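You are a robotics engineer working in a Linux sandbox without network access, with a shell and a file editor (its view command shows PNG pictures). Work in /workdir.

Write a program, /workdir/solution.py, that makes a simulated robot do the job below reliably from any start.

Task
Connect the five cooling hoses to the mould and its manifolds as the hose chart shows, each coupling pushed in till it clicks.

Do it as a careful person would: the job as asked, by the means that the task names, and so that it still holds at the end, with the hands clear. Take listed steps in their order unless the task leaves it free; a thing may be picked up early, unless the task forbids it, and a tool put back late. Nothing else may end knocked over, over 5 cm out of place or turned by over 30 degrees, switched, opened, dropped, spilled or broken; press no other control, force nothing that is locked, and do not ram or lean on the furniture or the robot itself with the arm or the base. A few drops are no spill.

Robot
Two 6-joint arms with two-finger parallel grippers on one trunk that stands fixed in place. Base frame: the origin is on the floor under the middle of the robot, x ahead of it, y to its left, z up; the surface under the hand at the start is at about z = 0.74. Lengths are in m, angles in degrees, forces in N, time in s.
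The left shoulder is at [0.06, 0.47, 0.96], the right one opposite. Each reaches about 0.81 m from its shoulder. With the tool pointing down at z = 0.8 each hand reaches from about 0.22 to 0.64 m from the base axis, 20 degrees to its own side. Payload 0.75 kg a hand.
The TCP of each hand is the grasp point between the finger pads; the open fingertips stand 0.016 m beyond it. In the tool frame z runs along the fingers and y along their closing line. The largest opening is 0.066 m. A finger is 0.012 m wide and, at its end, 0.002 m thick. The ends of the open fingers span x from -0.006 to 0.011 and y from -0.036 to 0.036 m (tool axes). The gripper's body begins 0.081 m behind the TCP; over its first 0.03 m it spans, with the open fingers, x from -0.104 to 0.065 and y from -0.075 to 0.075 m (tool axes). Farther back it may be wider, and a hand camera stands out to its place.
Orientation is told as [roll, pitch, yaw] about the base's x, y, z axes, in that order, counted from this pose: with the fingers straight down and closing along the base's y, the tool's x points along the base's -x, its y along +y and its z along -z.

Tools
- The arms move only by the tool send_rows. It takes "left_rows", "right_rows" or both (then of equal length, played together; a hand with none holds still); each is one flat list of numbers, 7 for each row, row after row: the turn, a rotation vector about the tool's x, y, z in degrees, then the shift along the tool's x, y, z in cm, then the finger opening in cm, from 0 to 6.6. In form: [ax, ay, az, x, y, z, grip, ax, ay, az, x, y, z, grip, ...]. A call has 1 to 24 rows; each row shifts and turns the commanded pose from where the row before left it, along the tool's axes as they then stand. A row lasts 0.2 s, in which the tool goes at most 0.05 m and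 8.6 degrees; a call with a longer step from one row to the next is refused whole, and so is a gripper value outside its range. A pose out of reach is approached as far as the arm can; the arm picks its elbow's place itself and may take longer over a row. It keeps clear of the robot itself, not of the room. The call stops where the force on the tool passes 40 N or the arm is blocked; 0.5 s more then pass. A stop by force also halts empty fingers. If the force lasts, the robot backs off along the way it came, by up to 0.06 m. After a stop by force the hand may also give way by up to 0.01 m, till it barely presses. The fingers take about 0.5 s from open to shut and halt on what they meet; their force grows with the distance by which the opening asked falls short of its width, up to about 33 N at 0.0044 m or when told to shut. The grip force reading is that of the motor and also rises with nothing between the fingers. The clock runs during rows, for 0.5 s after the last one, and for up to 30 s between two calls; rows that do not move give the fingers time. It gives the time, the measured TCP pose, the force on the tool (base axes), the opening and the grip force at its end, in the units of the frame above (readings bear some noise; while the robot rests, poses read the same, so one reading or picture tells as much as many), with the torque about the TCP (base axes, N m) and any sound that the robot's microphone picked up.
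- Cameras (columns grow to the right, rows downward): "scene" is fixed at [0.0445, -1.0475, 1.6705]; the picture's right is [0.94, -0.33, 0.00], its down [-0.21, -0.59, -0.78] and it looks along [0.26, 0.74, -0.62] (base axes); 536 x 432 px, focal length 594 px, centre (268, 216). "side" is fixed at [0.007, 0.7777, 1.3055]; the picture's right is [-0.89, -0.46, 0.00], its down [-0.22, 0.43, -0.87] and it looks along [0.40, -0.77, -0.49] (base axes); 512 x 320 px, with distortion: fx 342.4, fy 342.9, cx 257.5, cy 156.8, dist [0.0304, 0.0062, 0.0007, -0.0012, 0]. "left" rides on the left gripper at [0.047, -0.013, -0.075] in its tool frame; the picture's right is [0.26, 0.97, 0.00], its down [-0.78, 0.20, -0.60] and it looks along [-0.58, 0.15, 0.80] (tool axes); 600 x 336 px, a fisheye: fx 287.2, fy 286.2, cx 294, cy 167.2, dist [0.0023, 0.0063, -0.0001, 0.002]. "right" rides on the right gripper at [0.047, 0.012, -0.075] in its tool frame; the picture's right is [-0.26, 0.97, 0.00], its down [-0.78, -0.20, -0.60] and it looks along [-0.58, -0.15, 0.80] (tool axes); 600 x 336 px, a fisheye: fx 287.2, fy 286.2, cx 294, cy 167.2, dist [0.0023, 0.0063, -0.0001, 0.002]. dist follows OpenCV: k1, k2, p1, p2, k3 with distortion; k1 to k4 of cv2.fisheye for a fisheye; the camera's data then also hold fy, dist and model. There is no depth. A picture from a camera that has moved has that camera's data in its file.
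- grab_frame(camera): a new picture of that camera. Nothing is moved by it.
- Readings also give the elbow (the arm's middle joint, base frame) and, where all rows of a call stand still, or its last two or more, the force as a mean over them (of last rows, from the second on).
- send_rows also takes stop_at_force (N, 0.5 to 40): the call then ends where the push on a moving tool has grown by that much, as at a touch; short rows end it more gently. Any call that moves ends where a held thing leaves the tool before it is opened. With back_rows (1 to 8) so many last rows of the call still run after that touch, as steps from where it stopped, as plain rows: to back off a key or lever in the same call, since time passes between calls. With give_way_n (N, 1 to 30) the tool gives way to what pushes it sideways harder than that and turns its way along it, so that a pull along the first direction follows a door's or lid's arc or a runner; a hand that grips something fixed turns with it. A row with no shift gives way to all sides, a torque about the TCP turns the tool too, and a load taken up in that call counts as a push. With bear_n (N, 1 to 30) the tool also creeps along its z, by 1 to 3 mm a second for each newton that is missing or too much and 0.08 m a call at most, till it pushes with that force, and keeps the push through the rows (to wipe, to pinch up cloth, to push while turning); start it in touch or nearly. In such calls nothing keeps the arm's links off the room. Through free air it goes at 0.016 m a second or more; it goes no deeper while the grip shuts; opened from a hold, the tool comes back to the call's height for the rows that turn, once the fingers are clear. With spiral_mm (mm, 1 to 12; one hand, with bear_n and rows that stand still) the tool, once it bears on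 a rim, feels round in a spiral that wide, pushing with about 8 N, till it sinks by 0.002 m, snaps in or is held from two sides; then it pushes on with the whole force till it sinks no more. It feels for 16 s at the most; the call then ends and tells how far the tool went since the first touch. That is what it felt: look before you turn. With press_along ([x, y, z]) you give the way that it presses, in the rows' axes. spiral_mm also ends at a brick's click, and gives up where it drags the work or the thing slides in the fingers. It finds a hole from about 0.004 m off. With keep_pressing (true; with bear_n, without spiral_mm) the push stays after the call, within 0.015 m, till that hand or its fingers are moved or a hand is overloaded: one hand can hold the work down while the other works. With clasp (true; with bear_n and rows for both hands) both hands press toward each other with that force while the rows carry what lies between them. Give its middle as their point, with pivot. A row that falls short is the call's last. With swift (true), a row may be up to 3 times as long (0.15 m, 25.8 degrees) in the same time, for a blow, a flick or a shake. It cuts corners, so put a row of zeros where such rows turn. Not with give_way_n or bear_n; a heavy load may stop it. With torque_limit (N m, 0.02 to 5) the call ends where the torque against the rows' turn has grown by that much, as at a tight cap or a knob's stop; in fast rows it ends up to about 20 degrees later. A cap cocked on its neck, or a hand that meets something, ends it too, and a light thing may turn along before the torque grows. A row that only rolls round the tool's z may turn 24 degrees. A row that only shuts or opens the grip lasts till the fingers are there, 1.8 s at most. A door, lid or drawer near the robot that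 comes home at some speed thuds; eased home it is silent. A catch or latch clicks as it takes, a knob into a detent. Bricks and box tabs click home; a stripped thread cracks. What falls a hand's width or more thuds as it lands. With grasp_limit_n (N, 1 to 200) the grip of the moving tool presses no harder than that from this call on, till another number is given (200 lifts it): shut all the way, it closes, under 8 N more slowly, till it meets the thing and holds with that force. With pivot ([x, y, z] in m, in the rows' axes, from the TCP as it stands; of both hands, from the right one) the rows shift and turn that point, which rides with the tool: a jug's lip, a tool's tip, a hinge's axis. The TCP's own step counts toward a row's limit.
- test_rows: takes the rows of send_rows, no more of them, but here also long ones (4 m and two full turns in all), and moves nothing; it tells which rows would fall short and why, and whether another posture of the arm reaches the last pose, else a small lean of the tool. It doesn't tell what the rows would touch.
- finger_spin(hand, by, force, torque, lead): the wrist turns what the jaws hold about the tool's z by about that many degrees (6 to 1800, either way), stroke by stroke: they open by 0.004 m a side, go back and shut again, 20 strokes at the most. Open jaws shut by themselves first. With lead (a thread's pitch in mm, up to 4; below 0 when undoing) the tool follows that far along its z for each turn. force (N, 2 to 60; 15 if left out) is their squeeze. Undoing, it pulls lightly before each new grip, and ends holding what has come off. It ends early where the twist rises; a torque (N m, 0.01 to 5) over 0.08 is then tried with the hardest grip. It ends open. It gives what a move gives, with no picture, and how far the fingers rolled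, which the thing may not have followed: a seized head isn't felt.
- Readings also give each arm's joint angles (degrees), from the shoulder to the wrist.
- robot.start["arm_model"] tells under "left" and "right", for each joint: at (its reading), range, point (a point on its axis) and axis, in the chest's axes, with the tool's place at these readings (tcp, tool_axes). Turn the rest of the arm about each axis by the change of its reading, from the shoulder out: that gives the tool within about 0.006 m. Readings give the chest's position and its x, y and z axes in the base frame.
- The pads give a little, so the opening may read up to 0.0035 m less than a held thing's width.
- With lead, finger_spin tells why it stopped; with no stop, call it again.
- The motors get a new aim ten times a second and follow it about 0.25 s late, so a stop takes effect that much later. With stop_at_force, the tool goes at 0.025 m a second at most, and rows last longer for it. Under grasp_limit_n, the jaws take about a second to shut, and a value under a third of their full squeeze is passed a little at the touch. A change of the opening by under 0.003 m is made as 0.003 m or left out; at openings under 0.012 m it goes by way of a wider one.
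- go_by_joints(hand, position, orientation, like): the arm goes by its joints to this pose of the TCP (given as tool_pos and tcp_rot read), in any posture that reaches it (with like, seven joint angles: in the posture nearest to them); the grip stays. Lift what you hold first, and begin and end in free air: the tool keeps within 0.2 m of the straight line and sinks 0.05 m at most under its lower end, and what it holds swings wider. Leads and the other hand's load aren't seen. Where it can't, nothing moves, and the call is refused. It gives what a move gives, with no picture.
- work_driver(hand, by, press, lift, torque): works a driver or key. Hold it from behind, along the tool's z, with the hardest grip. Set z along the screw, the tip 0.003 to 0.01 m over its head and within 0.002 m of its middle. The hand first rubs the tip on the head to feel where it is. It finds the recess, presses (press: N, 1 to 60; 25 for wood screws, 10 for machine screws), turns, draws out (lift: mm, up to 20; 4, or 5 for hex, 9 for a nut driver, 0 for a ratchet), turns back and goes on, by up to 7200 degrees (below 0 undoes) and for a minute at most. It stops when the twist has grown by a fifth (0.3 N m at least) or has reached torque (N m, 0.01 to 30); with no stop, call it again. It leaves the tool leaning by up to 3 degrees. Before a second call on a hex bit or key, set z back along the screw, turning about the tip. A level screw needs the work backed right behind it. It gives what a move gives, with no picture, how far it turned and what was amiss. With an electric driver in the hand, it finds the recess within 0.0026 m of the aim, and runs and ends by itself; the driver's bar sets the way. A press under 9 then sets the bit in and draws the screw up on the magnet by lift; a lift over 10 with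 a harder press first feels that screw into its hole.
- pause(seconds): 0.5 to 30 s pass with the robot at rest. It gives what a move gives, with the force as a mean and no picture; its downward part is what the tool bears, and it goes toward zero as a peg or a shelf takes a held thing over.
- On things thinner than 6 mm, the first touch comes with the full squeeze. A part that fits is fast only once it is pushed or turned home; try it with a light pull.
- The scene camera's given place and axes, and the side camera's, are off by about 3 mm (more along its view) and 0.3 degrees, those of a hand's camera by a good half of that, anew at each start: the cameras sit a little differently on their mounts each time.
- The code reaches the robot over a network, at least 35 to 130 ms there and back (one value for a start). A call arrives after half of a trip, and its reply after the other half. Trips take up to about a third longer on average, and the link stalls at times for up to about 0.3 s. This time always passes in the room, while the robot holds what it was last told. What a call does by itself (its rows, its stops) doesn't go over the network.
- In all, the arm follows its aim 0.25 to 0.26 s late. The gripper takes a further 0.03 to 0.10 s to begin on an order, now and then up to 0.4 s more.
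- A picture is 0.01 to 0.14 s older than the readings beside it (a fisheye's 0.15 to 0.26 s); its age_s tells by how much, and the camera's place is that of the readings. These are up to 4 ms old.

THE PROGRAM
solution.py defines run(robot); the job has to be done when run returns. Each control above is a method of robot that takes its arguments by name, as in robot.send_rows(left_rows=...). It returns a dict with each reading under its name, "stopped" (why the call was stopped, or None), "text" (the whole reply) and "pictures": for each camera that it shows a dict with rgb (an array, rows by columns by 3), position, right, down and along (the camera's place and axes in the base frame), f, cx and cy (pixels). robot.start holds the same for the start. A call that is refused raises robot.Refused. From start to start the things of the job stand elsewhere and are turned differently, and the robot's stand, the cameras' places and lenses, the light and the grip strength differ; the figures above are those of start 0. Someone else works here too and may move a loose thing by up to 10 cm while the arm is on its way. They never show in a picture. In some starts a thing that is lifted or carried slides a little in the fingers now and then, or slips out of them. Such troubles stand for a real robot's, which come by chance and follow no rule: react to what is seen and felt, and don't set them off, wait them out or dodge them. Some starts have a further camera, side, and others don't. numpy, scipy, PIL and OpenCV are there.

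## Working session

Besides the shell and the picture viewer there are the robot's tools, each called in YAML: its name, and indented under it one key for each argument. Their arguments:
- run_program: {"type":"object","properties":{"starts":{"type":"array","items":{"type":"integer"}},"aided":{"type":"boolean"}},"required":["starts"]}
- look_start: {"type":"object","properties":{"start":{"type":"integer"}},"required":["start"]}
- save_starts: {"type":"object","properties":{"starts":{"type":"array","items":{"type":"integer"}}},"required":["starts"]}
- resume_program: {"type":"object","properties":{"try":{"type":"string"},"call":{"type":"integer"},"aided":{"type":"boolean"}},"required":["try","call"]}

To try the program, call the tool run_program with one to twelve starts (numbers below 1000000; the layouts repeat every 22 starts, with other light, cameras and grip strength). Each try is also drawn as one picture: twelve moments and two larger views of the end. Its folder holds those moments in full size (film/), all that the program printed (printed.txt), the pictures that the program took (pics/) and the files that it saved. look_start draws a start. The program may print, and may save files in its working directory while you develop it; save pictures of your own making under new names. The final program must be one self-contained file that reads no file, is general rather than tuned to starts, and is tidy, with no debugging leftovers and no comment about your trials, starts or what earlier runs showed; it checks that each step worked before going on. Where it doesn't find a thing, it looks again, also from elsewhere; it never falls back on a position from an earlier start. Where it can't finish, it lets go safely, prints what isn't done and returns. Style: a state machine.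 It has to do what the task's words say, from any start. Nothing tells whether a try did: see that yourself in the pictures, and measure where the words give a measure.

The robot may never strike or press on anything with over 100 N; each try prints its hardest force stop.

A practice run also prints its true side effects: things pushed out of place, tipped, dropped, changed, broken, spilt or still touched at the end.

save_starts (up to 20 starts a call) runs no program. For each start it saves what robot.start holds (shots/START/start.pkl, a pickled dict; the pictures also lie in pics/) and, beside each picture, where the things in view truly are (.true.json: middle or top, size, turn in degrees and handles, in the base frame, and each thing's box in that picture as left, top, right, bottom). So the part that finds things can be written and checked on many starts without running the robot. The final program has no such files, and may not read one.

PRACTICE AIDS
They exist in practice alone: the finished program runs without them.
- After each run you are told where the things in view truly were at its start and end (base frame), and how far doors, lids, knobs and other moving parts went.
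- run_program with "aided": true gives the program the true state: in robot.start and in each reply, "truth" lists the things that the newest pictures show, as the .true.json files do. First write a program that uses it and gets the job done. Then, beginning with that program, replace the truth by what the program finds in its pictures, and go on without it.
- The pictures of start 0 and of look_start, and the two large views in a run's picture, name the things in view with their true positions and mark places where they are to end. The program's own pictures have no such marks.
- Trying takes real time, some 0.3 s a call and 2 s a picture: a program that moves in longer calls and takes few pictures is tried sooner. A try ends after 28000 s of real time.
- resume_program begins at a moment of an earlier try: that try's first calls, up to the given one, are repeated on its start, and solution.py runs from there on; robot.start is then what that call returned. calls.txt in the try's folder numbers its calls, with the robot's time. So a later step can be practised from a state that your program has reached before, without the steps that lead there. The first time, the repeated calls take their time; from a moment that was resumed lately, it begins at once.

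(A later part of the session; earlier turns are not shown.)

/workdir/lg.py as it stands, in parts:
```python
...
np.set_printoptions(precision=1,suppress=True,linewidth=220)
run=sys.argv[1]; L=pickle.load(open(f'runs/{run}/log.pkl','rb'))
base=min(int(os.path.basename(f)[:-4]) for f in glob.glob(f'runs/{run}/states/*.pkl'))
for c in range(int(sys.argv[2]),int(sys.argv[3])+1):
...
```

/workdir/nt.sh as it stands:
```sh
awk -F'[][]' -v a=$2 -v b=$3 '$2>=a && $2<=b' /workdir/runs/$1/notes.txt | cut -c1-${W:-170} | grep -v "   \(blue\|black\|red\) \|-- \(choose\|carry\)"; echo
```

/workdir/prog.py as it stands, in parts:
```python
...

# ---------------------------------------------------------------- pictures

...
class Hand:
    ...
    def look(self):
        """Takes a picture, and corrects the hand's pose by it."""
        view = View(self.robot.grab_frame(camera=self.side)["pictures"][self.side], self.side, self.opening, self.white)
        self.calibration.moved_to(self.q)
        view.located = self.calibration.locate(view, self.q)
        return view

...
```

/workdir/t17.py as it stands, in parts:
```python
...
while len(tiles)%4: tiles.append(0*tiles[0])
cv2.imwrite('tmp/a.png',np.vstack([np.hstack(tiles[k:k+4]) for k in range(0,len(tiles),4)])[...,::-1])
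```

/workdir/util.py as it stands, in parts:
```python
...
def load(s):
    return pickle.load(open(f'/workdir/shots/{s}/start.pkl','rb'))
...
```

run_program:
  starts: [67,68,94,81,80,85,79,75,71,77,78,89]

```text
start 67: the program ran to its end; ended at 945 s after 686 calls; force stops 0; side effects: none; picture: runs/025_start67/film.png
truly, at the start (base frame, m): blue hose middle [0.266, 0.319, 0.747]; blue coupling middle [0.384, 0.333, 0.748], turned -115.0 degrees; blue coupling middle [0.359, 0.234, 0.749], turned -105.0 degrees; blue hose middle [0.369, 0.228, 0.745]; blue coupling middle [0.481, 0.288, 0.748], turned -88.0 degrees; blue coupling middle [0.481, 0.168, 0.748], turned -92.0 degrees; black hose middle [0.344, 0.053, 0.746]; black coupling middle [0.471, 0.113, 0.748], turned -115.0 degrees; black coupling middle [0.421, 0.003, 0.748], turned -114.0 degrees; red hose middle [0.257, -0.054, 0.748]; red coupling middle [0.347, 0.037, 0.749], turned -70.0 degrees; red coupling middle [0.377, -0.072, 0.748], turned -70.0 degrees; red hose middle [0.402, -0.301, 0.745]; red coupling middle [0.528, -0.317, 0.748], turned -125.0 degrees; red coupling middle [0.458, -0.414, 0.748], turned -125.0 degrees
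truly, at the end (base frame, m): blue hose middle [0.408, 0.168, 0.778]; blue coupling middle [0.513, 0.265, 0.79], turned -91.0 degrees; blue coupling middle [0.513, 0.073, 0.79], turned -90.0 degrees; blue hose middle [0.405, 0.237, 0.769]; blue coupling middle [0.513, 0.312, 0.789], turned -90.0 degrees; blue coupling middle [0.513, 0.162, 0.79], turned -90.0 degrees; black hose middle [0.422, 0.008, 0.774]; black coupling middle [0.513, 0.118, 0.79], turned -90.0 degrees; black coupling middle [0.513, -0.017, 0.79], turned -90.0 degrees; red hose middle [0.406, -0.136, 0.767]; red coupling middle [0.513, -0.063, 0.789], turned -90.0 degrees; red coupling middle [0.512, -0.212, 0.79], turned -90.0 degrees; red hose middle [0.409, -0.068, 0.773]; red coupling middle [0.513, 0.027, 0.79], turned -89.0 degrees; red coupling middle [0.513, -0.165, 0.79], turned -90.0 degrees
[686] All five hoses are connected.
real 796 s

start 68: the program ran to its end; ended at 1898 s after 1291 calls; force stops 7, the hardest at 47 N; side effects: none; picture: runs/025_start68/film.png
truly, at the start (base frame, m): blue hose middle [0.396, 0.465, 0.745]; blue coupling middle [0.471, 0.567, 0.748], turned -65.0 degrees; blue coupling middle [0.521, 0.457, 0.748], turned -63.0 degrees; blue hose middle [0.316, 0.356, 0.745]; blue coupling middle [0.427, 0.305, 0.748], turned -141.0 degrees; blue coupling middle [0.363, 0.251, 0.748], turned -126.0 degrees; black hose middle [0.258, 0.143, 0.745]; black coupling middle [0.379, 0.182, 0.748], turned -97.0 degrees; black coupling middle [0.359, 0.083, 0.748], turned -91.0 degrees; red hose middle [0.293, -0.005, 0.745]; red coupling middle [0.421, -0.016, 0.748], turned -122.0 degrees; red coupling middle [0.352, -0.114,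 0.748], turned -123.0 degrees; red hose middle [0.293, -0.29, 0.745]; red coupling middle [0.353, -0.179, 0.748], turned -57.0 degrees; red coupling middle [0.419, -0.28, 0.748], turned -57.0 degrees
truly, at the end (base frame, m): blue hose middle [0.354, 0.288, 0.776]; blue coupling middle [0.463, 0.362, 0.79], turned -91.0 degrees; blue coupling middle [0.463, 0.213, 0.79], turned -90.0 degrees; blue hose middle [0.358, 0.219, 0.774]; blue coupling middle [0.463, 0.315, 0.79], turned -90.0 degrees; blue coupling middle [0.463, 0.123, 0.79], turned -92.0 degrees; black hose middle [0.319, 0.139, 0.757]; black coupling middle [0.463, 0.168, 0.79], turned -90.0 degrees; black coupling middle [0.374, 0.034, 0.748], turned -115.0 degrees; red hose middle [0.316, -0.028, 0.765]; red coupling middle [0.302, 0.136, 0.748], turned -29.0 degrees; red coupling middle [0.461, -0.114, 0.79], turned -92.0 degrees; red hose middle [0.354, -0.086, 0.779]; red coupling middle [0.463, -0.012, 0.79], turned -91.0 degrees; red coupling middle [0.463, -0.162, 0.79], turned -90.0 degrees
[774] Setback: the coupling is no longer where it lay
[826] Setback: the coupling is no longer where it lay
[878] Setback: the coupling is no longer where it lay
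[928] Setback: the coupling is no longer where it lay
[980] Setback: the coupling is no longer where it lay
[1032] Setback: the coupling is no longer where it lay
[1082] Setback: the coupling is no longer where it lay
[1132] Setback: the coupling is no longer where it lay
[1279] Setback: the coupling did not click
[1285] Setback: the left hand was stopped in row 5 (left hand): the force on the tool passed its limit at 40 N (the readings a
[1286] Setback: the left hand was stopped in row 3 (left hand): the force on the tool passed its limit at 40 N (the readings a
[1287] Setback: the left hand was stopped in row 3 (left hand): the force on the tool passed its limit at 40 N (the readings a
[1288] Setback: the left hand was stopped in row 3 (left hand): the force on the tool passed its limit at 40 N (the readings a
[1289] Setback: the left hand was stopped in row 3 (left hand): the force on the tool passed its limit at 47 N (the readings a
[1290] Setback: the left hand was stopped in row 3 (left hand): the force on the tool passed its limit at 43 N (the readings a
[1291] Not connected: ports 5
real 1555 s

start 94: the program ran to its end; ended at 1130 s after 782 calls; force stops 0; side effects: none; picture: runs/025_start94/film.png
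truly, at the start (base frame, m): blue hose middle [0.467, 0.471, 0.745]; blue coupling middle [0.59, 0.497, 0.748], turned -107.0 degrees; blue coupling middle [0.556, 0.382, 0.748], turned -107.0 degrees; blue hose middle [0.354, 0.141, 0.745]; blue coupling middle [0.468, 0.195, 0.748], turned -92.0 degrees; blue coupling middle [0.463, 0.075, 0.748], turned -94.0 degrees; black hose middle [0.35, 0.107, 0.748]; black coupling middle [0.472, 0.12, 0.748], turned -114.0 degrees; black coupling middle [0.432, 0.007, 0.748], turned -114.0 degrees; red hose middle [0.342, -0.075, 0.745]; red coupling middle [0.467, -0.055, 0.748], turned -109.0 degrees; red coupling middle [0.427, -0.168, 0.748], turned -109.0 degrees; red hose middle [0.44, -0.304, 0.745]; red coupling middle [0.566, -0.304, 0.748], turned -118.0 degrees; red coupling middle [0.509, -0.41, 0.748], turned -118.0 degrees
truly, at the end (base frame, m): blue hose middle [0.404, 0.238, 0.775]; blue coupling middle [0.512, 0.312, 0.79], turned -90.0 degrees; blue coupling middle [0.513, 0.163, 0.79], turned -90.0 degrees; blue hose middle [0.409, 0.17, 0.771]; blue coupling middle [0.513, 0.265, 0.79], turned -90.0 degrees; blue coupling middle [0.513, 0.073, 0.79], turned -92.0 degrees; black hose middle [0.404, 0.05, 0.772]; black coupling middle [0.513, 0.117, 0.79], turned -90.0 degrees; black coupling middle [0.513, -0.018, 0.79], turned -90.0 degrees; red hose middle [0.419, -0.121, 0.775]; red coupling middle [0.513, -0.062, 0.79], turned -90.0 degrees; red coupling middle [0.512, -0.212, 0.79], turned -89.0 degrees; red hose middle [0.409, -0.068, 0.772]; red coupling middle [0.513, 0.027, 0.79], turned -89.0 degrees; red coupling middle [0.513, -0.165, 0.79], turned -90.0 degrees
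[618] Setback: the coupling has turned too far in the fingers
[710] Setback: the coupling does not show between the fingers
[712] Setback: a pose is out of the right arm's reach
[782] All five hoses are connected.
real 955 s

start 81: the program ran to its end; ended at 798 s after 568 calls; force stops 0; side effects: none; picture: runs/025_start81/film.png
truly, at the start (base frame, m): blue hose middle [0.34, 0.203, 0.745]; blue coupling middle [0.383, 0.316, 0.748], turned -52.0 degrees; blue coupling middle [0.471, 0.228, 0.748], turned -56.0 degrees; blue hose middle [0.309, 0.171, 0.748]; blue coupling middle [0.411, 0.23, 0.748], turned -86.0 degrees; blue coupling middle [0.422, 0.166, 0.748], turned -64.0 degrees; black hose middle [0.356, 0.054, 0.748]; black coupling middle [0.465, 0.096, 0.748], turned -102.0 degrees; black coupling middle [0.466, -0.025, 0.748], turned -104.0 degrees; red hose middle [0.301, 0.024, 0.745]; red coupling middle [0.429, 0.062, 0.748], turned -99.0 degrees; red coupling middle [0.388, -0.067, 0.748], turned -105.0 degrees; red hose middle [0.323, -0.192, 0.745]; red coupling middle [0.434, -0.13, 0.748], turned -89.0 degrees; red coupling middle [0.435, -0.25, 0.748], turned -89.0 degrees
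truly, at the end (base frame, m): blue hose middle [0.405, 0.237, 0.771]; blue coupling middle [0.513, 0.312, 0.79], turned -90.0 degrees; blue coupling middle [0.513, 0.162, 0.79], turned -90.0 degrees; blue hose middle [0.408, 0.168, 0.778]; blue coupling middle [0.513, 0.265, 0.79], turned -90.0 degrees; blue coupling middle [0.513, 0.073, 0.79], turned -90.0 degrees; black hose middle [0.404, 0.05, 0.774]; black coupling middle [0.513, 0.117, 0.79], turned -90.0 degrees; black coupling middle [0.513, -0.018, 0.79], turned -90.0 degrees; red hose middle [0.408, -0.069, 0.773]; red coupling middle [0.513, 0.027, 0.79], turned -90.0 degrees; red coupling middle [0.513, -0.165, 0.79], turned -90.0 degrees; red hose middle [0.406, -0.138, 0.77]; red coupling middle [0.513, -0.063, 0.79], turned -89.0 degrees; red coupling middle [0.513, -0.212, 0.79], turned -90.0 degrees
[568] All five hoses are connected.
real 659 s

start 80: the program ran to its end; ended at 777 s after 574 calls; force stops 1, the hardest at 40 N; side effects: none; picture: runs/025_start80/film.png
truly, at the start (base frame, m): blue hose middle [0.37, 0.478, 0.745]; blue coupling middle [0.491, 0.516, 0.748], turned -101.0 degrees; blue coupling middle [0.468, 0.398, 0.748], turned -101.0 degrees; blue hose middle [0.27, 0.11, 0.748]; blue coupling middle [0.372, 0.178, 0.748], turned -83.0 degrees; blue coupling middle [0.389, 0.069, 0.748], turned -84.0 degrees; black hose middle [0.327, 0.057, 0.745]; black coupling middle [0.442, 0.109, 0.748], turned -94.0 degrees; black coupling middle [0.434, -0.01, 0.748], turned -94.0 degrees; red hose middle [0.342, -0.132, 0.745]; red coupling middle [0.454, -0.075, 0.748], turned -91.0 degrees; red coupling middle [0.452, -0.195, 0.748], turned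 -91.0 degrees; red hose middle [0.248, -0.18, 0.748]; red coupling middle [0.37, -0.143, 0.748], turned -99.0 degrees; red coupling middle [0.345, -0.261, 0.748], turned -103.0 degrees
truly, at the end (base frame, m): blue hose middle [0.404, 0.238, 0.774]; blue coupling middle [0.513, 0.312, 0.79], turned -91.0 degrees; blue coupling middle [0.513, 0.163, 0.79], turned -91.0 degrees; blue hose middle [0.409, 0.169, 0.773]; blue coupling middle [0.513, 0.265, 0.79], turned -90.0 degrees; blue coupling middle [0.513, 0.073, 0.79], turned -90.0 degrees; black hose middle [0.405, 0.05, 0.768]; black coupling middle [0.513, 0.118, 0.79], turned -90.0 degrees; black coupling middle [0.513, -0.017, 0.79], turned -90.0 degrees; red hose middle [0.405, -0.138, 0.769]; red coupling middle [0.513, -0.063, 0.789], turned -90.0 degrees; red coupling middle [0.513, -0.212, 0.79], turned -89.0 degrees; red hose middle [0.408, -0.07, 0.775]; red coupling middle [0.512, 0.027, 0.79], turned -89.0 degrees; red coupling middle [0.513, -0.165, 0.79], turned -90.0 degrees
[574] All five hoses are connected.
real 674 s

start 85: the program ran to its end; ended at 927 s after 698 calls; force stops 0; side effects: none; picture: runs/025_start85/film.png
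truly, at the start (base frame, m): blue hose middle [0.344, 0.49, 0.745]; blue coupling middle [0.469, 0.469, 0.748], turned -128.0 degrees; blue coupling middle [0.395, 0.374, 0.748], turned -128.0 degrees; blue hose middle [0.316, 0.19, 0.745]; blue coupling middle [0.385, 0.297, 0.748], turned -61.0 degrees; blue coupling middle [0.442, 0.192, 0.748], turned -61.0 degrees; black hose middle [0.305, 0.037, 0.748]; black coupling middle [0.382, 0.131, 0.748], turned -68.0 degrees; black coupling middle [0.43, 0.036, 0.748], turned -64.0 degrees; red hose middle [0.326, 0.001, 0.745]; red coupling middle [0.437, 0.065, 0.748], turned -86.0 degrees; red coupling middle [0.438, -0.054, 0.748], turned -87.0 degrees; red hose middle [0.316, -0.172, 0.745]; red coupling middle [0.441, -0.153, 0.748], turned -110.0 degrees; red coupling middle [0.4, -0.266, 0.748], turned -110.0 degrees
truly, at the end (base frame, m): blue hose middle [0.404, 0.237, 0.776]; blue coupling middle [0.513, 0.312, 0.79], turned -91.0 degrees; blue coupling middle [0.513, 0.163, 0.79], turned -90.0 degrees; blue hose middle [0.408, 0.169, 0.776]; blue coupling middle [0.513, 0.265, 0.79], turned -90.0 degrees; blue coupling middle [0.513, 0.073, 0.79], turned -91.0 degrees; black hose middle [0.404, 0.05, 0.772]; black coupling middle [0.513, 0.118, 0.79], turned -90.0 degrees; black coupling middle [0.513, -0.018, 0.79], turned -90.0 degrees; red hose middle [0.41, -0.068, 0.769]; red coupling middle [0.513, 0.027, 0.79], turned -90.0 degrees; red coupling middle [0.513, -0.165, 0.79], turned -90.0 degrees; red hose middle [0.413, -0.158, 0.778]; red coupling middle [0.513, -0.063, 0.79], turned -90.0 degrees; red coupling middle [0.513, -0.212, 0.79], turned -89.0 degrees
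[579] Setback: the coupling cannot be brought before its port
[581] Setback: the coupling does not show between the fingers
[698] All five hoses are connected.
real 785 s

start 79: the program ran to its end; ended at 1017 s after 760 calls; force stops 2, the hardest at 40 N; side effects: none; picture: runs/025_start79/film.png
truly, at the start (base frame, m): blue hose middle [0.385, 0.485, 0.745]; blue coupling middle [0.511, 0.499, 0.748], turned -112.0 degrees; blue coupling middle [0.467, 0.388, 0.748], turned -112.0 degrees; blue hose middle [0.362, 0.303, 0.745]; blue coupling middle [0.488, 0.32, 0.748], turned -111.0 degrees; blue coupling middle [0.445, 0.208, 0.748], turned -111.0 degrees; black hose middle [0.313, 0.023, 0.745]; black coupling middle [0.414, 0.099, 0.748], turned -82.0 degrees; black coupling middle [0.432, -0.02, 0.748], turned -82.0 degrees; red hose middle [0.359, -0.165, 0.745]; red coupling middle [0.422, -0.057, 0.748], turned -61.0 degrees; red coupling middle [0.498, -0.188, 0.748], turned -78.0 degrees; red hose middle [0.362, -0.153, 0.752]; red coupling middle [0.485, -0.134, 0.748], turned -109.0 degrees; red coupling middle [0.448, -0.246, 0.749], turned -110.0 degrees
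truly, at the end (base frame, m): blue hose middle [0.404, 0.237, 0.774]; blue coupling middle [0.513, 0.312, 0.79], turned -91.0 degrees; blue coupling middle [0.513, 0.162, 0.79], turned -90.0 degrees; blue hose middle [0.409, 0.168, 0.773]; blue coupling middle [0.513, 0.265, 0.79], turned -90.0 degrees; blue coupling middle [0.513, 0.073, 0.79], turned -90.0 degrees; black hose middle [0.405, 0.051, 0.768]; black coupling middle [0.513, 0.118, 0.79], turned -90.0 degrees; black coupling middle [0.513, -0.018, 0.79], turned -90.0 degrees; red hose middle [0.424, -0.123, 0.776]; red coupling middle [0.513, -0.062, 0.79], turned -90.0 degrees; red coupling middle [0.513, -0.212, 0.789], turned -91.0 degrees; red hose middle [0.409, -0.068, 0.772]; red coupling middle [0.513, 0.027, 0.79], turned -89.0 degrees; red coupling middle [0.513, -0.165, 0.79], turned -90.0 degrees
[610] Setback: the coupling does not show between the fingers
[760] All five hoses are connected.
real 891 s

start 75: the program ran to its end; ended at 795 s after 587 calls; force stops 0; side effects: none; picture: runs/025_start75/film.png
truly, at the start (base frame, m): blue hose middle [0.359, 0.441, 0.745]; blue coupling middle [0.484, 0.456, 0.748], turned -112.0 degrees; blue coupling middle [0.44, 0.345, 0.748], turned -112.0 degrees; blue hose middle [0.313, 0.255, 0.745]; blue coupling middle [0.431, 0.3, 0.748], turned -98.0 degrees; blue coupling middle [0.415, 0.181, 0.748], turned -98.0 degrees; black hose middle [0.327, 0.05, 0.745]; black coupling middle [0.432, 0.12, 0.748], turned -85.0 degrees; black coupling middle [0.443, 0.0, 0.748], turned -85.0 degrees; red hose middle [0.349, -0.083, 0.745]; red coupling middle [0.471, -0.05, 0.748], turned -103.0 degrees; red coupling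 middle [0.443, -0.167, 0.748], turned -103.0 degrees; red hose middle [0.358, -0.332, 0.745]; red coupling middle [0.477, -0.288, 0.748], turned -98.0 degrees; red coupling middle [0.46, -0.407, 0.748], turned -98.0 degrees
truly, at the end (base frame, m): blue hose middle [0.404, 0.236, 0.775]; blue coupling middle [0.513, 0.312, 0.79], turned -90.0 degrees; blue coupling middle [0.513, 0.162, 0.79], turned -90.0 degrees; blue hose middle [0.408, 0.169, 0.773]; blue coupling middle [0.513, 0.265, 0.79], turned -90.0 degrees; blue coupling middle [0.513, 0.073, 0.79], turned -90.0 degrees; black hose middle [0.406, 0.051, 0.768]; black coupling middle [0.513, 0.118, 0.79], turned -90.0 degrees; black coupling middle [0.513, -0.018, 0.79], turned -89.0 degrees; red hose middle [0.408, -0.069, 0.773]; red coupling middle [0.513, 0.027, 0.79], turned -89.0 degrees; red coupling middle [0.513, -0.165, 0.79], turned -90.0 degrees; red hose middle [0.404, -0.138, 0.775]; red coupling middle [0.513, -0.063, 0.79], turned -90.0 degrees; red coupling middle [0.513, -0.212, 0.79], turned -90.0 degrees
[587] All five hoses are connected.
real 699 s

start 71: the program ran to its end; ended at 699 s after 541 calls; force stops 0; side effects: none; picture: runs/025_start71/film.png
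truly, at the start (base frame, m): blue hose middle [0.271, 0.231, 0.745]; blue coupling middle [0.385, 0.27, 0.748], turned -100.0 degrees; blue coupling middle [0.38, 0.176, 0.748], turned -88.0 degrees; blue hose middle [0.301, 0.02, 0.745]; blue coupling middle [0.416, 0.072, 0.748], turned -94.0 degrees; blue coupling middle [0.409, -0.045, 0.748], turned -93.0 degrees; black hose middle [0.351, 0.1, 0.748]; black coupling middle [0.483, 0.119, 0.748], turned -104.0 degrees; black coupling middle [0.429, 0.007, 0.748], turned -109.0 degrees; red hose middle [0.316, -0.219, 0.745]; red coupling middle [0.418, -0.143, 0.748], turned -82.0 degrees; red coupling middle [0.435, -0.262, 0.748], turned -82.0 degrees; red hose middle [0.371, -0.438, 0.745]; red coupling middle [0.488, -0.391, 0.748], turned -97.0 degrees; red coupling middle [0.474, -0.511, 0.748], turned -97.0 degrees
truly, at the end (base frame, m): blue hose middle [0.405, 0.137, 0.773]; blue coupling middle [0.513, 0.212, 0.79], turned -90.0 degrees; blue coupling middle [0.513, 0.063, 0.79], turned -90.0 degrees; blue hose middle [0.409, 0.068, 0.77]; blue coupling middle [0.513, 0.165, 0.79], turned -89.0 degrees; blue coupling middle [0.513, -0.028, 0.79], turned -90.0 degrees; black hose middle [0.404, -0.05, 0.776]; black coupling middle [0.513, 0.018, 0.79], turned -90.0 degrees; black coupling middle [0.513, -0.117, 0.79], turned -91.0 degrees; red hose middle [0.409, -0.168, 0.771]; red coupling middle [0.513, -0.072, 0.79], turned -90.0 degrees; red coupling middle [0.513, -0.265, 0.789], turned -90.0 degrees; red hose middle [0.405, -0.237, 0.773]; red coupling middle [0.513, -0.162, 0.79], turned -90.0 degrees; red coupling middle [0.513, -0.312, 0.79], turned -90.0 degrees
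[541] All five hoses are connected.
real 613 s

start 77: the program ran to its end; ended at 788 s after 567 calls; force stops 1, the hardest at 40 N; side effects: none; picture: runs/025_start77/film.png
truly, at the start (base frame, m): blue hose middle [0.37, 0.423, 0.745]; blue coupling middle [0.448, 0.521, 0.748], turned -65.0 degrees; blue coupling middle [0.498, 0.412, 0.748], turned -65.0 degrees; blue hose middle [0.304, 0.248, 0.745]; blue coupling middle [0.378, 0.351, 0.748], turned -64.0 degrees; blue coupling middle [0.431, 0.243, 0.748], turned -64.0 degrees; black hose middle [0.329, 0.117, 0.745]; black coupling middle [0.449, 0.159, 0.748], turned -99.0 degrees; black coupling middle [0.43, 0.04, 0.748], turned -99.0 degrees; red hose middle [0.299, -0.066, 0.745]; red coupling middle [0.417, -0.022, 0.748], turned -98.0 degrees; red coupling middle [0.4, -0.141, 0.748], turned -98.0 degrees; red hose middle [0.371, -0.331, 0.745]; red coupling middle [0.437, -0.223, 0.748], turned -60.0 degrees; red coupling middle [0.498, -0.326, 0.748], turned -60.0 degrees
truly, at the end (base frame, m): blue hose middle [0.404, 0.29, 0.773]; blue coupling middle [0.513, 0.362, 0.789], turned -91.0 degrees; blue coupling middle [0.513, 0.213, 0.79], turned -90.0 degrees; blue hose middle [0.409, 0.218, 0.773]; blue coupling middle [0.513, 0.315, 0.79], turned -90.0 degrees; blue coupling middle [0.513, 0.123, 0.79], turned -90.0 degrees; black hose middle [0.405, 0.1, 0.768]; black coupling middle [0.513, 0.168, 0.79], turned -90.0 degrees; black coupling middle [0.513, 0.033, 0.79], turned -90.0 degrees; red hose middle [0.408, -0.019, 0.774]; red coupling middle [0.513, 0.078, 0.79], turned -90.0 degrees; red coupling middle [0.513, -0.115, 0.79], turned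 -90.0 degrees; red hose middle [0.404, -0.086, 0.776]; red coupling middle [0.513, -0.012, 0.789], turned -90.0 degrees; red coupling middle [0.513, -0.162, 0.79], turned -90.0 degrees
[567] All five hoses are connected.
real 663 s

start 78: the program ran to its end; ended at 791 s after 566 calls; force stops 0; side effects: none; picture: runs/025_start78/film.png
truly, at the start (base frame, m): blue hose middle [0.263, 0.338, 0.745]; blue coupling middle [0.386, 0.369, 0.748], turned -105.0 degrees; blue coupling middle [0.356, 0.253, 0.748], turned -105.0 degrees; blue hose middle [0.267, 0.122, 0.747]; blue coupling middle [0.375, 0.183, 0.748], turned -88.0 degrees; blue coupling middle [0.382, 0.069, 0.748], turned -89.0 degrees; black hose middle [0.303, 0.06, 0.745]; black coupling middle [0.418, 0.114, 0.748], turned -93.0 degrees; black coupling middle [0.411, -0.006, 0.748], turned -93.0 degrees; red hose middle [0.31, -0.178, 0.745]; red coupling middle [0.397, -0.086, 0.748], turned -72.0 degrees; red coupling middle [0.434, -0.2, 0.748], turned -72.0 degrees; red hose middle [0.359, -0.41, 0.745]; red coupling middle [0.428, -0.304, 0.748], turned -61.0 degrees; red coupling middle [0.486, -0.409, 0.748], turned -61.0 degrees
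truly, at the end (base frame, m): blue hose middle [0.405, 0.237, 0.774]; blue coupling middle [0.513, 0.312, 0.79], turned -91.0 degrees; blue coupling middle [0.513, 0.163, 0.79], turned -90.0 degrees; blue hose middle [0.409, 0.168, 0.773]; blue coupling middle [0.513, 0.265, 0.79], turned -90.0 degrees; blue coupling middle [0.513, 0.073, 0.79], turned -90.0 degrees; black hose middle [0.405, 0.051, 0.769]; black coupling middle [0.513, 0.118, 0.79], turned -90.0 degrees; black coupling middle [0.513, -0.017, 0.79], turned -91.0 degrees; red hose middle [0.409, -0.069, 0.773]; red coupling middle [0.513, 0.028, 0.79], turned -90.0 degrees; red coupling middle [0.513, -0.165, 0.79], turned -90.0 degrees; red hose middle [0.405, -0.137, 0.773]; red coupling middle [0.513, -0.063, 0.789], turned -89.0 degrees; red coupling middle [0.513, -0.212, 0.79], turned -90.0 degrees
[566] All five hoses are connected.
real 677 s

start 89: the program ran to its end; ended at 911 s after 635 calls; force stops 0; side effects: none; picture: runs/025_start89/film.png
truly, at the start (base frame, m): blue hose middle [0.266, 0.319, 0.747]; blue coupling middle [0.384, 0.333, 0.748], turned -115.0 degrees; blue coupling middle [0.359, 0.234, 0.749], turned -105.0 degrees; blue hose middle [0.369, 0.228, 0.745]; blue coupling middle [0.481, 0.288, 0.748], turned -88.0 degrees; blue coupling middle [0.481, 0.168, 0.748], turned -92.0 degrees; black hose middle [0.344, 0.053, 0.746]; black coupling middle [0.471, 0.113, 0.748], turned -115.0 degrees; black coupling middle [0.421, 0.003, 0.748], turned -114.0 degrees; red hose middle [0.257, -0.054, 0.748]; red coupling middle [0.347, 0.037, 0.749], turned -70.0 degrees; red coupling middle [0.377, -0.072, 0.748], turned -70.0 degrees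; red hose middle [0.402, -0.301, 0.745]; red coupling middle [0.528, -0.317, 0.748], turned -125.0 degrees; red coupling middle [0.458, -0.414, 0.748], turned -125.0 degrees
truly, at the end (base frame, m): blue hose middle [0.408, 0.167, 0.778]; blue coupling middle [0.513, 0.265, 0.79], turned -90.0 degrees; blue coupling middle [0.513, 0.072, 0.79], turned -90.0 degrees; blue hose middle [0.405, 0.238, 0.771]; blue coupling middle [0.513, 0.312, 0.789], turned -90.0 degrees; blue coupling middle [0.513, 0.163, 0.79], turned -90.0 degrees; black hose middle [0.423, 0.008, 0.77]; black coupling middle [0.513, 0.118, 0.79], turned -91.0 degrees; black coupling middle [0.513, -0.017, 0.79], turned -90.0 degrees; red hose middle [0.405, -0.137, 0.77]; red coupling middle [0.513, -0.062, 0.79], turned -90.0 degrees; red coupling middle [0.512, -0.212, 0.79], turned -90.0 degrees; red hose middle [0.408, -0.068, 0.776]; red coupling middle [0.513, 0.028, 0.79], turned -90.0 degrees; red coupling middle [0.513, -0.165, 0.79], turned -90.0 degrees
[635] All five hoses are connected.
real 756 s
```

```bash
cd /workdir && cp fallback_final.py solution.py; for r in runs/025_*; do echo $r $(grep -c "\-\- pick" $r/notes.txt) $(grep seat $r/notes.txt | tail -10 | awk '{print $3":"$5}'); done
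```

```text
runs/025_start67 13 1:14.5 2:14.2 3:14.8 4:14.2 5:14.2 6:14.0 A:13.8 B:15.2 C:14.8 D:14.0
runs/025_start68 19
runs/025_start71 10 1:15.0 2:14.8 3:14.8 4:14.8 5:14.5 6:14.2 A:14.5 B:14.8 C:14.2 D:15.0
runs/025_start75 10 1:14.8 2:14.5 3:14.5 4:14.2 5:14.8 6:14.5 A:14.8 B:14.8 C:14.5 D:14.5
runs/025_start77 10 1:14.2 2:14.2 3:14.5 4:14.8 5:14.2 6:13.8 A:14.2 B:14.8 C:14.8 D:15.2
runs/025_start78 10 1:14.8 2:14.2 3:14.2 4:14.2 5:14.8 6:14.0 A:14.5 B:14.5 C:14.8 D:14.5
runs/025_start79 13 1:14.8 2:14.2 3:14.5 4:14.2 5:14.5 6:14.5 A:14.5 B:14.5 C:14.8 D:14.2
runs/025_start80 11 1:14.2 2:14.2 3:14.8 4:14.0 5:14.5 6:13.5 A:14.5 B:14.8 C:14.8 D:14.5
runs/025_start81 10 1:15.0 2:14.5 3:15.0 4:14.5 5:15.0 6:14.8 A:14.8 B:14.8 C:13.8 D:14.8
runs/025_start85 12 1:14.5 2:14.5 3:15.2 4:14.2 5:14.5 6:14.5 A:14.5 B:15.0 C:14.0 D:14.0
runs/025_start89 12 1:15.0 2:14.5 3:14.8 4:14.0 5:14.8 6:15.0 A:13.5 B:15.0 C:15.0 D:14.0
runs/025_start94 13 1:14.5 2:14.5 3:14.2 4:14.2 5:14.8 6:14.5 A:14.5 B:14.8 C:14.8 D:13.5grep: warning: stray \ before -
grep: warning: stray \ before -
grep: warning: stray \ before -
grep: warning: stray \ before -
grep: warning: stray \ before -
grep: warning: stray \ before -
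grep: warning: stray \ before -
grep: warning: stray \ before -
grep: warning: stray \ before -
grep: warning: stray \ before -
grep: warning: stray \ before -
grep: warning: stray \ before -
```

```bash
cd /workdir && grep -n "move \|PRINT\|loose\|pop\|snap" runs/025_start68/notes.txt | cut -c1-200 | cut -d: -f2- | head -90
```

```text
[34] loose red(-132,-279,8|32|0.96) red(-133,-214,9|-33|0.95) blu(-123,152,8|-35|0.92) red(-65,-116,8|-32|0.91) bla(-107,82,8|-7|0.91) red(-70,-379,10|32|0.88) blu(-58,206,8|-50|0.87) bla(-126,-17,8
[54] loose blu(-122,151,8|-36|0.95) bla(-127,-17,8|-1|0.95) bla(-107,82,8|-7|0.94) red(-134,-214,10|-33|0.93) red(-65,-116,8|-32|0.93) blu(-58,206,8|-51|0.90) red(-132,-279,9|32|0.90) red(-67,-379,9
[54] move right red [-133.6 -213.7    8. ] C {'lean': 25, 'roll': 0, 'place': -0.006, 'opening': 0.034} roll 0 cost 0.06 None
[80]   press 22/0.6 [15.2 -0.1  0.8] [-23.7  -1.5  -0.2] snap  b0.0 [-0.1  0. ]
[113] loose red(-132,-279,8|32|0.96) red(-67,-380,8|32|0.93) blu(-122,152,8|-36|0.92) bla(-106,82,7|-8|0.91) red(-62,-114,9|-3|0.91) blu(-58,206,8|-50|0.85) bla(-126,-17,8|-1|0.89) blu(-13,467,8|25
[113] move left black [-106.1   82.1    8. ] 2 {'lean': 17, 'roll': 0, 'place': -0.006, 'opening': 0.034} roll 0 cost 0.15 None
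[142]   press 23/0.0 [15.4  1.1  0.8] [-27.4   4.6  -0.3] snap  b0.8 [0.2 0.5]
[175] loose red(-132,-279,8|32|0.96) blu(-123,152,8|-35|0.91) red(-62,-114,9|-2|0.93) bla(-109,-39,7|-18|0.92) red(-69,-379,10|31|0.87) blu(-58,206,8|-50|0.86) blu(-14,467,8|25|0.84) blu(36,357,8|2
[175] move left blue [-122.6  151.6    8. ] 3 {'lean': 9, 'roll': 0, 'place': -0.006, 'opening': 0.034} roll 0 cost 0.39 None
[202]   press 20/0.0 [14.7  0.7  0.8] [-24.5   2.3   1.5] snap  b0.4 [0.  0.3]
[235] loose red(-132,-279,8|33|0.96) red(-68,-380,9|33|0.90) red(-62,-114,9|-3|0.90) bla(-109,-38,7|-18|0.91) blu(-14,467,7|25|0.85) blu(35,357,8|26|0.81) blu(-56,200,8|19|0.80)
[235] move left blue [-55.8 200.4   8. ] B {'lean': 9, 'roll': 0, 'place': -0.006, 'opening': 0.034} roll 0 cost 0.31 None
[264]   press 24/0.0 [14.3  0.9  0.9] [-21.2  -0.6  -0.2] snap  b0.4 [0.3 0.4]
[299] loose red(-132,-279,8|33|0.96) red(-67,-380,9|32|0.91) bla(-109,-38,7|-18|0.92) red(-62,-114,8|-3|0.90) blu(-14,467,7|25|0.85) blu(35,357,8|26|0.81)
[299] move left red [ -62.1 -113.6    8. ] 4 {'lean': 25, 'roll': 0, 'place': -0.006, 'opening': 0.034} roll 0 cost 0.25 None
[326]   press 20/2.5 [14.6  0.5  0.4] [-24.8   8.4  -1.8] snap  b0.4 [0.  0.3]
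[359] loose red(-131,-280,8|33|0.96) red(-67,-380,9|32|0.92) blu(-14,466,7|25|0.85) blu(35,357,8|26|0.82)
[379] loose red(-67,-380,9|32|0.92) red(-132,-279,9|33|0.91) blu(-14,467,8|25|0.87) blu(36,357,7|26|0.84) bla(-110,-38,8|-19|0.74)
[379] move right red [-132. -279.    8.] 6 {'lean': 9, 'roll': 0, 'place': -0.006, 'opening': 0.034} roll 8 cost 1.19 None
[407]   press 19/4.0 [15.7  1.2  0. ] [-16.   -0.5   0.8] snap  b1.2 [-0.9  0.2]
[440] loose red(-81,-345,9|-43|0.94) blu(-14,467,8|25|0.85) blu(35,357,8|26|0.81)
[463] loose red(-81,-345,9|-44|0.95) blu(-14,467,8|25|0.87) blu(35,357,8|26|0.83) bla(-109,-38,8|-19|0.73)
[463] move right red [ -80.5 -345.1    8. ] D {'lean': 25, 'roll': 0, 'place': -0.006, 'opening': 0.034} roll 0 cost 0.08 None
[489]   press 20/0.0 [15.5  0.4  0.1] [-22.1  -1.1  -0.6] snap  b0.0 [-0.  0.]
[524] loose blu(-15,467,8|25|0.85) blu(35,357,8|26|0.81)
[549] loose blu(-15,467,8|25|0.87) blu(36,357,7|26|0.83) bla(-110,-38,8|-19|0.74)
[549] move left blue [ 36.1 357.2   8. ] 1 {'lean': 0, 'roll': 0, 'place': -0.006, 'opening': 0.034} roll None cost 2.44 [-70. 350.   8.]
[583] loose blu(-74,349,8|-0|0.89) blu(-31,456,8|-3|0.87)
[611] loose blu(-74,349,9|-0|0.92) blu(-31,456,8|-3|0.90) bla(-110,-38,9|-19|0.74)
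[611] move left blue [-74.2 349.3   8. ] 1 {'lean': 9, 'roll': 0, 'place': -0.006, 'opening': 0.034} roll 0 cost 0.47 None
[639]   press 24/0.0 [14.6  1.   0.4] [-22.9  -1.2   1.2] snap  b0.0 [-0.3  0.3]
[660] loose blu(-102,347,8|47|0.90)
[691] loose blu(-102,347,8|47|0.91) bla(-109,-38,8|-19|0.74)
[691] move left blue [-102.3  346.9    8. ] A {'lean': 9, 'roll': 0, 'place': -0.006, 'opening': 0.034} roll 0 cost 0.48 None
[720]   press 25/0.0 [15.2  0.7  1. ] [-25.4   0.1   1.4] snap  b0.8 [-0.  1.]
[742] loose 
[772] loose bla(-109,-38,8|-19|0.74)
[772] move left black [-109.4  -38.1    8. ] 5 {'lean': 25, 'roll': 0, 'place': -0.006, 'opening': 0.034} roll 0 cost 2.87 None
[774] PRINT Setback: the coupling is no longer where it lay
[783] loose 
[822] loose bla(-109,-38,8|-19|0.74)
[822] move left black [-109.4  -38.1    8. ] 5 {'lean': 17, 'roll': 0, 'place': -0.006, 'opening': 0.034} roll 0 cost 3.70 None
[826] PRINT Setback: the coupling is no longer where it lay
[835] loose 
[874] loose bla(-109,-38,8|-19|0.74)
[874] move left black [-109.3  -38.1    8. ] 5 {'lean': 31, 'roll': 0, 'place': -0.006, 'opening': 0.034} roll 0 cost 4.40 None
[878] PRINT Setback: the coupling is no longer where it lay
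[887] loose 
[926] loose bla(-109,-38,8|-19|0.74)
[926] move left black [-109.4  -38.1    8. ] 5 {'lean': 25, 'roll': 0, 'place': -0.006, 'opening': 0.034} roll 0 cost 5.27 None
[928] PRINT Setback: the coupling is no longer where it lay
[937] loose 
[976] loose bla(-109,-38,9|-19|0.74)
[976] move left black [-109.5  -38.1    8. ] 5 {'lean': 9, 'roll': 0, 'place': -0.006, 'opening': 0.034} roll -8 cost 6.08 None
[980] PRINT Setback: the coupling is no longer where it lay
[989] loose 
[1028] loose bla(-109,-38,8|-19|0.74)
[1028] move left black [-109.4  -38.1    8. ] 5 {'lean': 17, 'roll': 0, 'place': -0.006, 'opening': 0.034} roll 0 cost 6.80 None
[1032] PRINT Setback: the coupling is no longer where it lay
[1041] loose 
[1080] loose bla(-109,-38,8|-19|0.74)
[1080] move left black [-109.3  -38.1    8. ] 5 {'lean': 31, 'roll': 0, 'place': -0.006, 'opening': 0.034} roll 0 cost 7.50 None
[1082] PRINT Setback: the coupling is no longer where it lay
[1091] loose 
[1130] loose bla(-109,-38,8|-19|0.74)
[1130] move left black [-109.3  -38.     8. ] 5 {'lean': 25, 'roll': 0, 'place': -0.006, 'opening': 0.034} roll 0 cost 8.37 None
[1132] PRINT Setback: the coupling is no longer where it lay
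[1141] loose 
[1180] loose bla(-109,-38,8|-19|0.74)
[1180] move left black [-109.4  -38.1    8. ] 5 {'lean': 9, 'roll': 0, 'place': -0.006, 'opening': 0.034} roll -8 cost 9.18 None
[1279] PRINT Setback: the coupling did not click
[1285] PRINT Setback: the left hand was stopped in row 5 (left hand): the force on the tool passed its limit at 40 N (the readings are from after the stop); the commanded pose is now the measured 
[1286] PRINT Setback: the left hand was stopped in row 3 (left hand): the force on the tool passed its limit at 40 N (the readings are from after the stop); the commanded pose is now the measured 
[1287] PRINT Setback: the left hand was stopped in row 3 (left hand): the force on the tool passed its limit at 40 N (the readings are from after the stop); the commanded pose is now the measured 
[1288] PRINT Setback: the left hand was stopped in row 3 (left hand): the force on the tool passed its limit at 40 N (the readings are from after the stop); the commanded pose is now the measured 
[1289] PRINT Setback: the left hand was stopped in row 3 (left hand): the force on the tool passed its limit at 47 N (the readings are from after the stop); the commanded pose is now the measured 
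[1290] PRINT Setback: the left hand was stopped in row 3 (left hand): the force on the tool passed its limit at 43 N (the readings are from after the stop); the commanded pose is now the measured 
[1291] PRINT Not connected: ports 5
```

View /workdir/runs/025_start68/film.png

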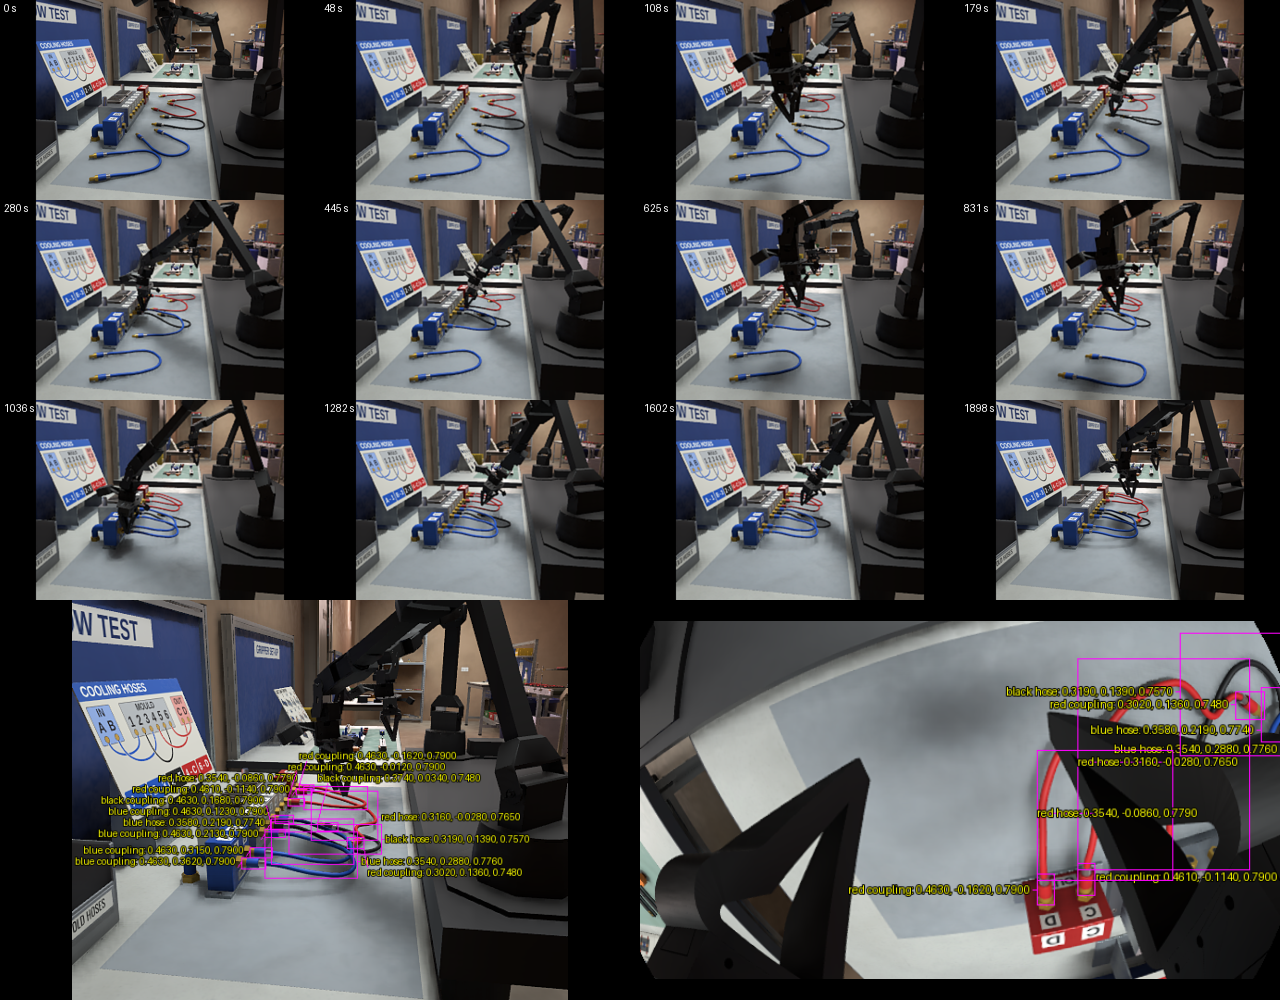

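```bash
cd /workdir && grep "seen" runs/025_start68/notes.txt | tail -14; grep "plan" runs/025_start68/notes.txt | head -6 | cut -c1-260; ./nt.sh 025_start68 1180 1291 | cut -c1-120 | grep -v "press [0-9]*/" 
```

```text
[774]   seen [ 0.8 -0.1  0.1] 32 0.58 0.54 92
[824]   seen [ 0.6 -0.1 -0. ] 24 0.41 0.59 93
[826]   seen [ 0.2 -0.1  0. ] 22 0.35 0.48 68
[876]   seen [ 0.7 -0.2  0.1] 25 0.47 0.56 88
[878]   seen [-0.1  0.2  0.4] 22 0.38 0.51 77
[928]   seen [ 1.  -0.2 -0.1] 29 0.55 0.51 85
[978]   seen [ 0.7 -0.5 -0.3] 29 0.49 0.58 106
[980]   seen [ 0.2 -0.  -0.1] 21 0.34 0.51 46
[1030]   seen [ 0.7 -0.  -0.2] 29 0.49 0.58 96
[1032]   seen [ 0.2 -0.2 -0.1] 22 0.35 0.54 73
[1082]   seen [ 0.9 -0.2  0. ] 26 0.50 0.54 85
[1132]   seen [ 0.6 -0.2 -0. ] 29 0.55 0.54 88
[1182]   seen [ 0.6 -0.4 -0.1] 29 0.49 0.58 109
[1184]   seen [ 0.5 -0.2 -0.3] 29 0.47 0.55 45
[54] plan 4.74 red(-134,-214)>C bla(-107,82)>2 red(-65,-116)>4 blu(-122,151)>3 blu(-58,206)>B red(-132,-279)>6 blu(36,357)>1 blu(-13,467)>A bla(-127,-17)>5 red(-67,-379)>D
[113] plan 4.70 bla(-106,82)>2 blu(-122,152)>3 blu(-58,206)>B blu(36,358)>1 blu(-13,467)>A bla(-126,-17)>5 red(-62,-114)>4 red(-132,-279)>6 red(-67,-380)>D
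[175] plan 4.71 blu(-123,152)>3 blu(-58,206)>B bla(-109,-39)>5 blu(36,357)>1 blu(-14,467)>A red(-62,-114)>4 red(-132,-279)>6 red(-69,-379)>D
[235] plan 4.36 blu(-56,200)>B blu(35,357)>1 bla(-109,-38)>5 red(-62,-114)>4 blu(-14,467)>A red(-132,-279)>6 red(-68,-380)>D
[299] plan 4.34 red(-62,-114)>4 blu(35,357)>1 blu(-14,467)>A bla(-109,-38)>5 red(-132,-279)>6 red(-67,-380)>D
[379] plan 4.24 red(-132,-279)>6 blu(36,357)>1 blu(-14,467)>A red(-67,-380)>D bla(-110,-38)>5
[1180] loose bla(-109,-38,8|-19|0.74)
[1180] plan 9.25 bla(-109,-38)>5
[1180] move left black [-109.4  -38.1    8. ] 5 {'lean': 9, 'roll': 0, 'place': -0.006, 'opening': 0.034} roll -8 cost 9
[1180] -- pick
[1182]   seen [ 0.6 -0.4 -0.1] 29 0.49 0.58 109
[1184]   seen [ 0.5 -0.2 -0.3] 29 0.47 0.55 45
[1185]   down [-3.6  3.8 12.2] [-0.7 -0.9  3.6]
[1186]   down [-3.6  5.6  1.5] [-6.1  8.6  4.7]
[1187]   down [-3.   4.4 -0. ] [-6.7  8.3  3.5]
[1188]   shut 0.0144 [-2.1  3.8 -0.2]
[1188]   taken [-5.7 -0.  11.4] [-0.991 -0.     0.132]
[1189] -- aim
[1190]   held [-6.1  0.1 11.3] [-0.991 -0.006  0.133] 19.0 
[1191]   tip [-34.7  -4.3 -11.5] [ 1.    -0.018 -0.015]
[1192]   tip [-26.9   1.7   2.3] [ 1.    -0.01  -0.009]
[1193]   tip [-14.    2.    0.2]
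[1194]   held [-5.5  0.  10.5] [-0.99  -0.011  0.142] 14.2 
[1195]   tip [-8.3  2.7  0. ]
[1196]   tip [-5.3  3.1 -0.4]
[1197]   held [-5.8  0.1 10.7] [-0.99  -0.015  0.138] 13.7 
[1198]   tip [-2.2  3.4 -0.7]
[1199]   tip [-14.3   9.5   3.9] [ 1.     0.015 -0.009]
[1200]   tip [-18.3   0.8  -0.3] [ 1.     0.005 -0.013]
[1201]   tip [-14.4  -0.5   0.1]
[1202]   held [-5.5 -0.  10.3] [-0.99  -0.01   0.141] 13.6 
[1203]   tip [-11.4   0.4   0.3]
[1204]   tip [-6.9 -0.1 -0.1]
[1205]   held [-5.6  0.  10.5] [-0.99  -0.012  0.138] 12.4 
[1206]   tip [-5.1 -0.7 -0.4]
[1207]   tip [-2.4 -1.4 -0.6]
[1208]   tip [-0.1 -1.1 -0. ]
[1208] -- push
[1215]   press -6/-0.0 [-15.2 -15.4  -6.5] [ 1.4 -1.9 -3.1]   b0.0 [-3.8 -0.1]
[1217] -- aim
[1218]   held [-6.7  0.1 10.7] [-0.999 -0.009 -0.04 ] 19.4 SLID
[1219]   tip [-25.2  -3.    2. ] [ 1.    -0.014  0.007]
[1220]   tip [-16.3  -1.8   1. ]
[1221]   held [-6.7  0.3 10.6] [-1.    -0.007 -0.029] 20.3 
[1222]   tip [-11.1  -2.1   1. ]
[1223]   tip [-6.7 -1.9  0.2]
[1224]   held [-6.   0.2  9.6] [-1.    -0.012 -0.024] 19.4 
[1225]   tip [-3.9 -1.2  1.7]
[1226]   tip [-22.7  -0.2   0.2] [ 1.    -0.01  -0.004]
[1227]   tip [-16.4  -0.8  -0.1]
[1228]   held [-6.   0.3  9.6] [-1.    -0.013 -0.021] 19.0 
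[1229]   tip [-10.6  -0.7   0.3]
[1230]   tip [-6.7 -1.1  0.4]
[1231]   held [-6.2  0.2  9.9] [-1.    -0.011 -0.028] 19.8 
[1232]   tip [-4.  -1.   0.3]
[1233]   tip [-1.1 -0.3  0.8]
[1234]   tip [ 0.2 -0.8 -0.1]
[1234] -- push
[1253]   press -6/-0.0 [11.5 -0.5 -1.2] [ 17.  -13.4  -1.6]   b0.0 [-0.1 -0.2]
[1254]   press -10/-0.0 [-16.9 -19.4  -6.9] [ 14.5 -15.5  -4. ]   b0.0 [-2.8 -1. ]
[1256] -- aim
[1257]   held [-3.   0.3  9.3] [-0.994 -0.008 -0.107] 17.2 SLID
[1258]   tip [-24.1  -2.6   3.7] [ 1.    -0.012  0.007]
[1259]   tip [-15.9  -1.7   1.9]
[1260]   held [-2.6  0.3  9. ] [-0.993 -0.012 -0.115] 16.5 
[1261]   tip [-10.7  -1.5   1.2]
[1262]   tip [-7.1 -1.1  0.9]
[1263]   held [-3.3  0.3  9.9] [-0.995 -0.    -0.104] 21.8 
[1264]   tip [-3.8 -1.2 -0.2]
[1265]   tip [-1.4 -1.   0.8]
[1266]   tip [ 0.5 -0.3  0.3]
[1266] -- push
[1277]   press -6/-0.0 [-17.5 -14.9  -7. ] [ 0.8 -0.8 -5.3]   b0.0 [-2.5 -1. ]
[1279] PRINT Setback: the coupling did not click
[1279] -- recover
[1279] -- lay_down
[1281]   held [-2.8  0.3  9.7] [-0.991 -0.004 -0.133] 24.6 
[1282] -- let_go
[1284] -- survey
[1285] PRINT Setback: the left hand was stopped in row 5 (left hand): the force on the tool passed its limit at 40 N (th
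[1285] -- recover
[1285] -- let_go
[1285] -- survey
[1286] PRINT Setback: the left hand was stopped in row 3 (left hand): the force on the tool passed its limit at 40 N (th
[1286] -- recover
[1286] -- let_go
[1286] -- survey
[1287] PRINT Setback: the left hand was stopped in row 3 (left hand): the force on the tool passed its limit at 40 N (th
[1287] -- recover
[1287] -- let_go
[1287] -- survey
[1288] PRINT Setback: the left hand was stopped in row 3 (left hand): the force on the tool passed its limit at 40 N (th
[1288] -- recover
[1288] -- let_go
[1288] -- survey
[1289] PRINT Setback: the left hand was stopped in row 3 (left hand): the force on the tool passed its limit at 47 N (th
[1289] -- recover
[1289] -- let_go
[1289] -- finish
[1290] PRINT Setback: the left hand was stopped in row 3 (left hand): the force on the tool passed its limit at 43 N (th
[1291] PRINT Not connected: ports 5
```

```bash
cd /workdir && cat > pv.py <<'E'
# pv.py RUN call call ... : pictures at or after these calls
import sys,pickle,numpy as np,cv2,glob,os
run=sys.argv[1]; L=pickle.load(open(f'runs/{run}/log.pkl','rb'))
base=min(int(os.path.basename(f)[:-4]) for f in glob.glob(f'runs/{run}/states/*.pkl'))
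T=[]
for c in map(int,sys.argv[2:]):
    while L[c-base][0]!='grab_frame': c+=1
    im=list(L[c-base][2]['pictures'].values())[0]['rgb'].copy(); im=np.clip(im*(150/np.percentile(im,75)),0,255).astype(np.uint8); cv2.putText(im,str(c),(5,15),0,0.6,(0,255,0)); T.append(im)
while len(T)%2: T.append(0*T[0])
cv2.imwrite('tmp/a.png',np.vstack([np.hstack(T[k:k+2]) for k in range(0,len(T),2)])[...,::-1])
E
rm -f tmp/a.png; python3 pv.py 025_start68 773 823 1181 1185 1191 1196 1250 1280
```

```text
(no output)
```

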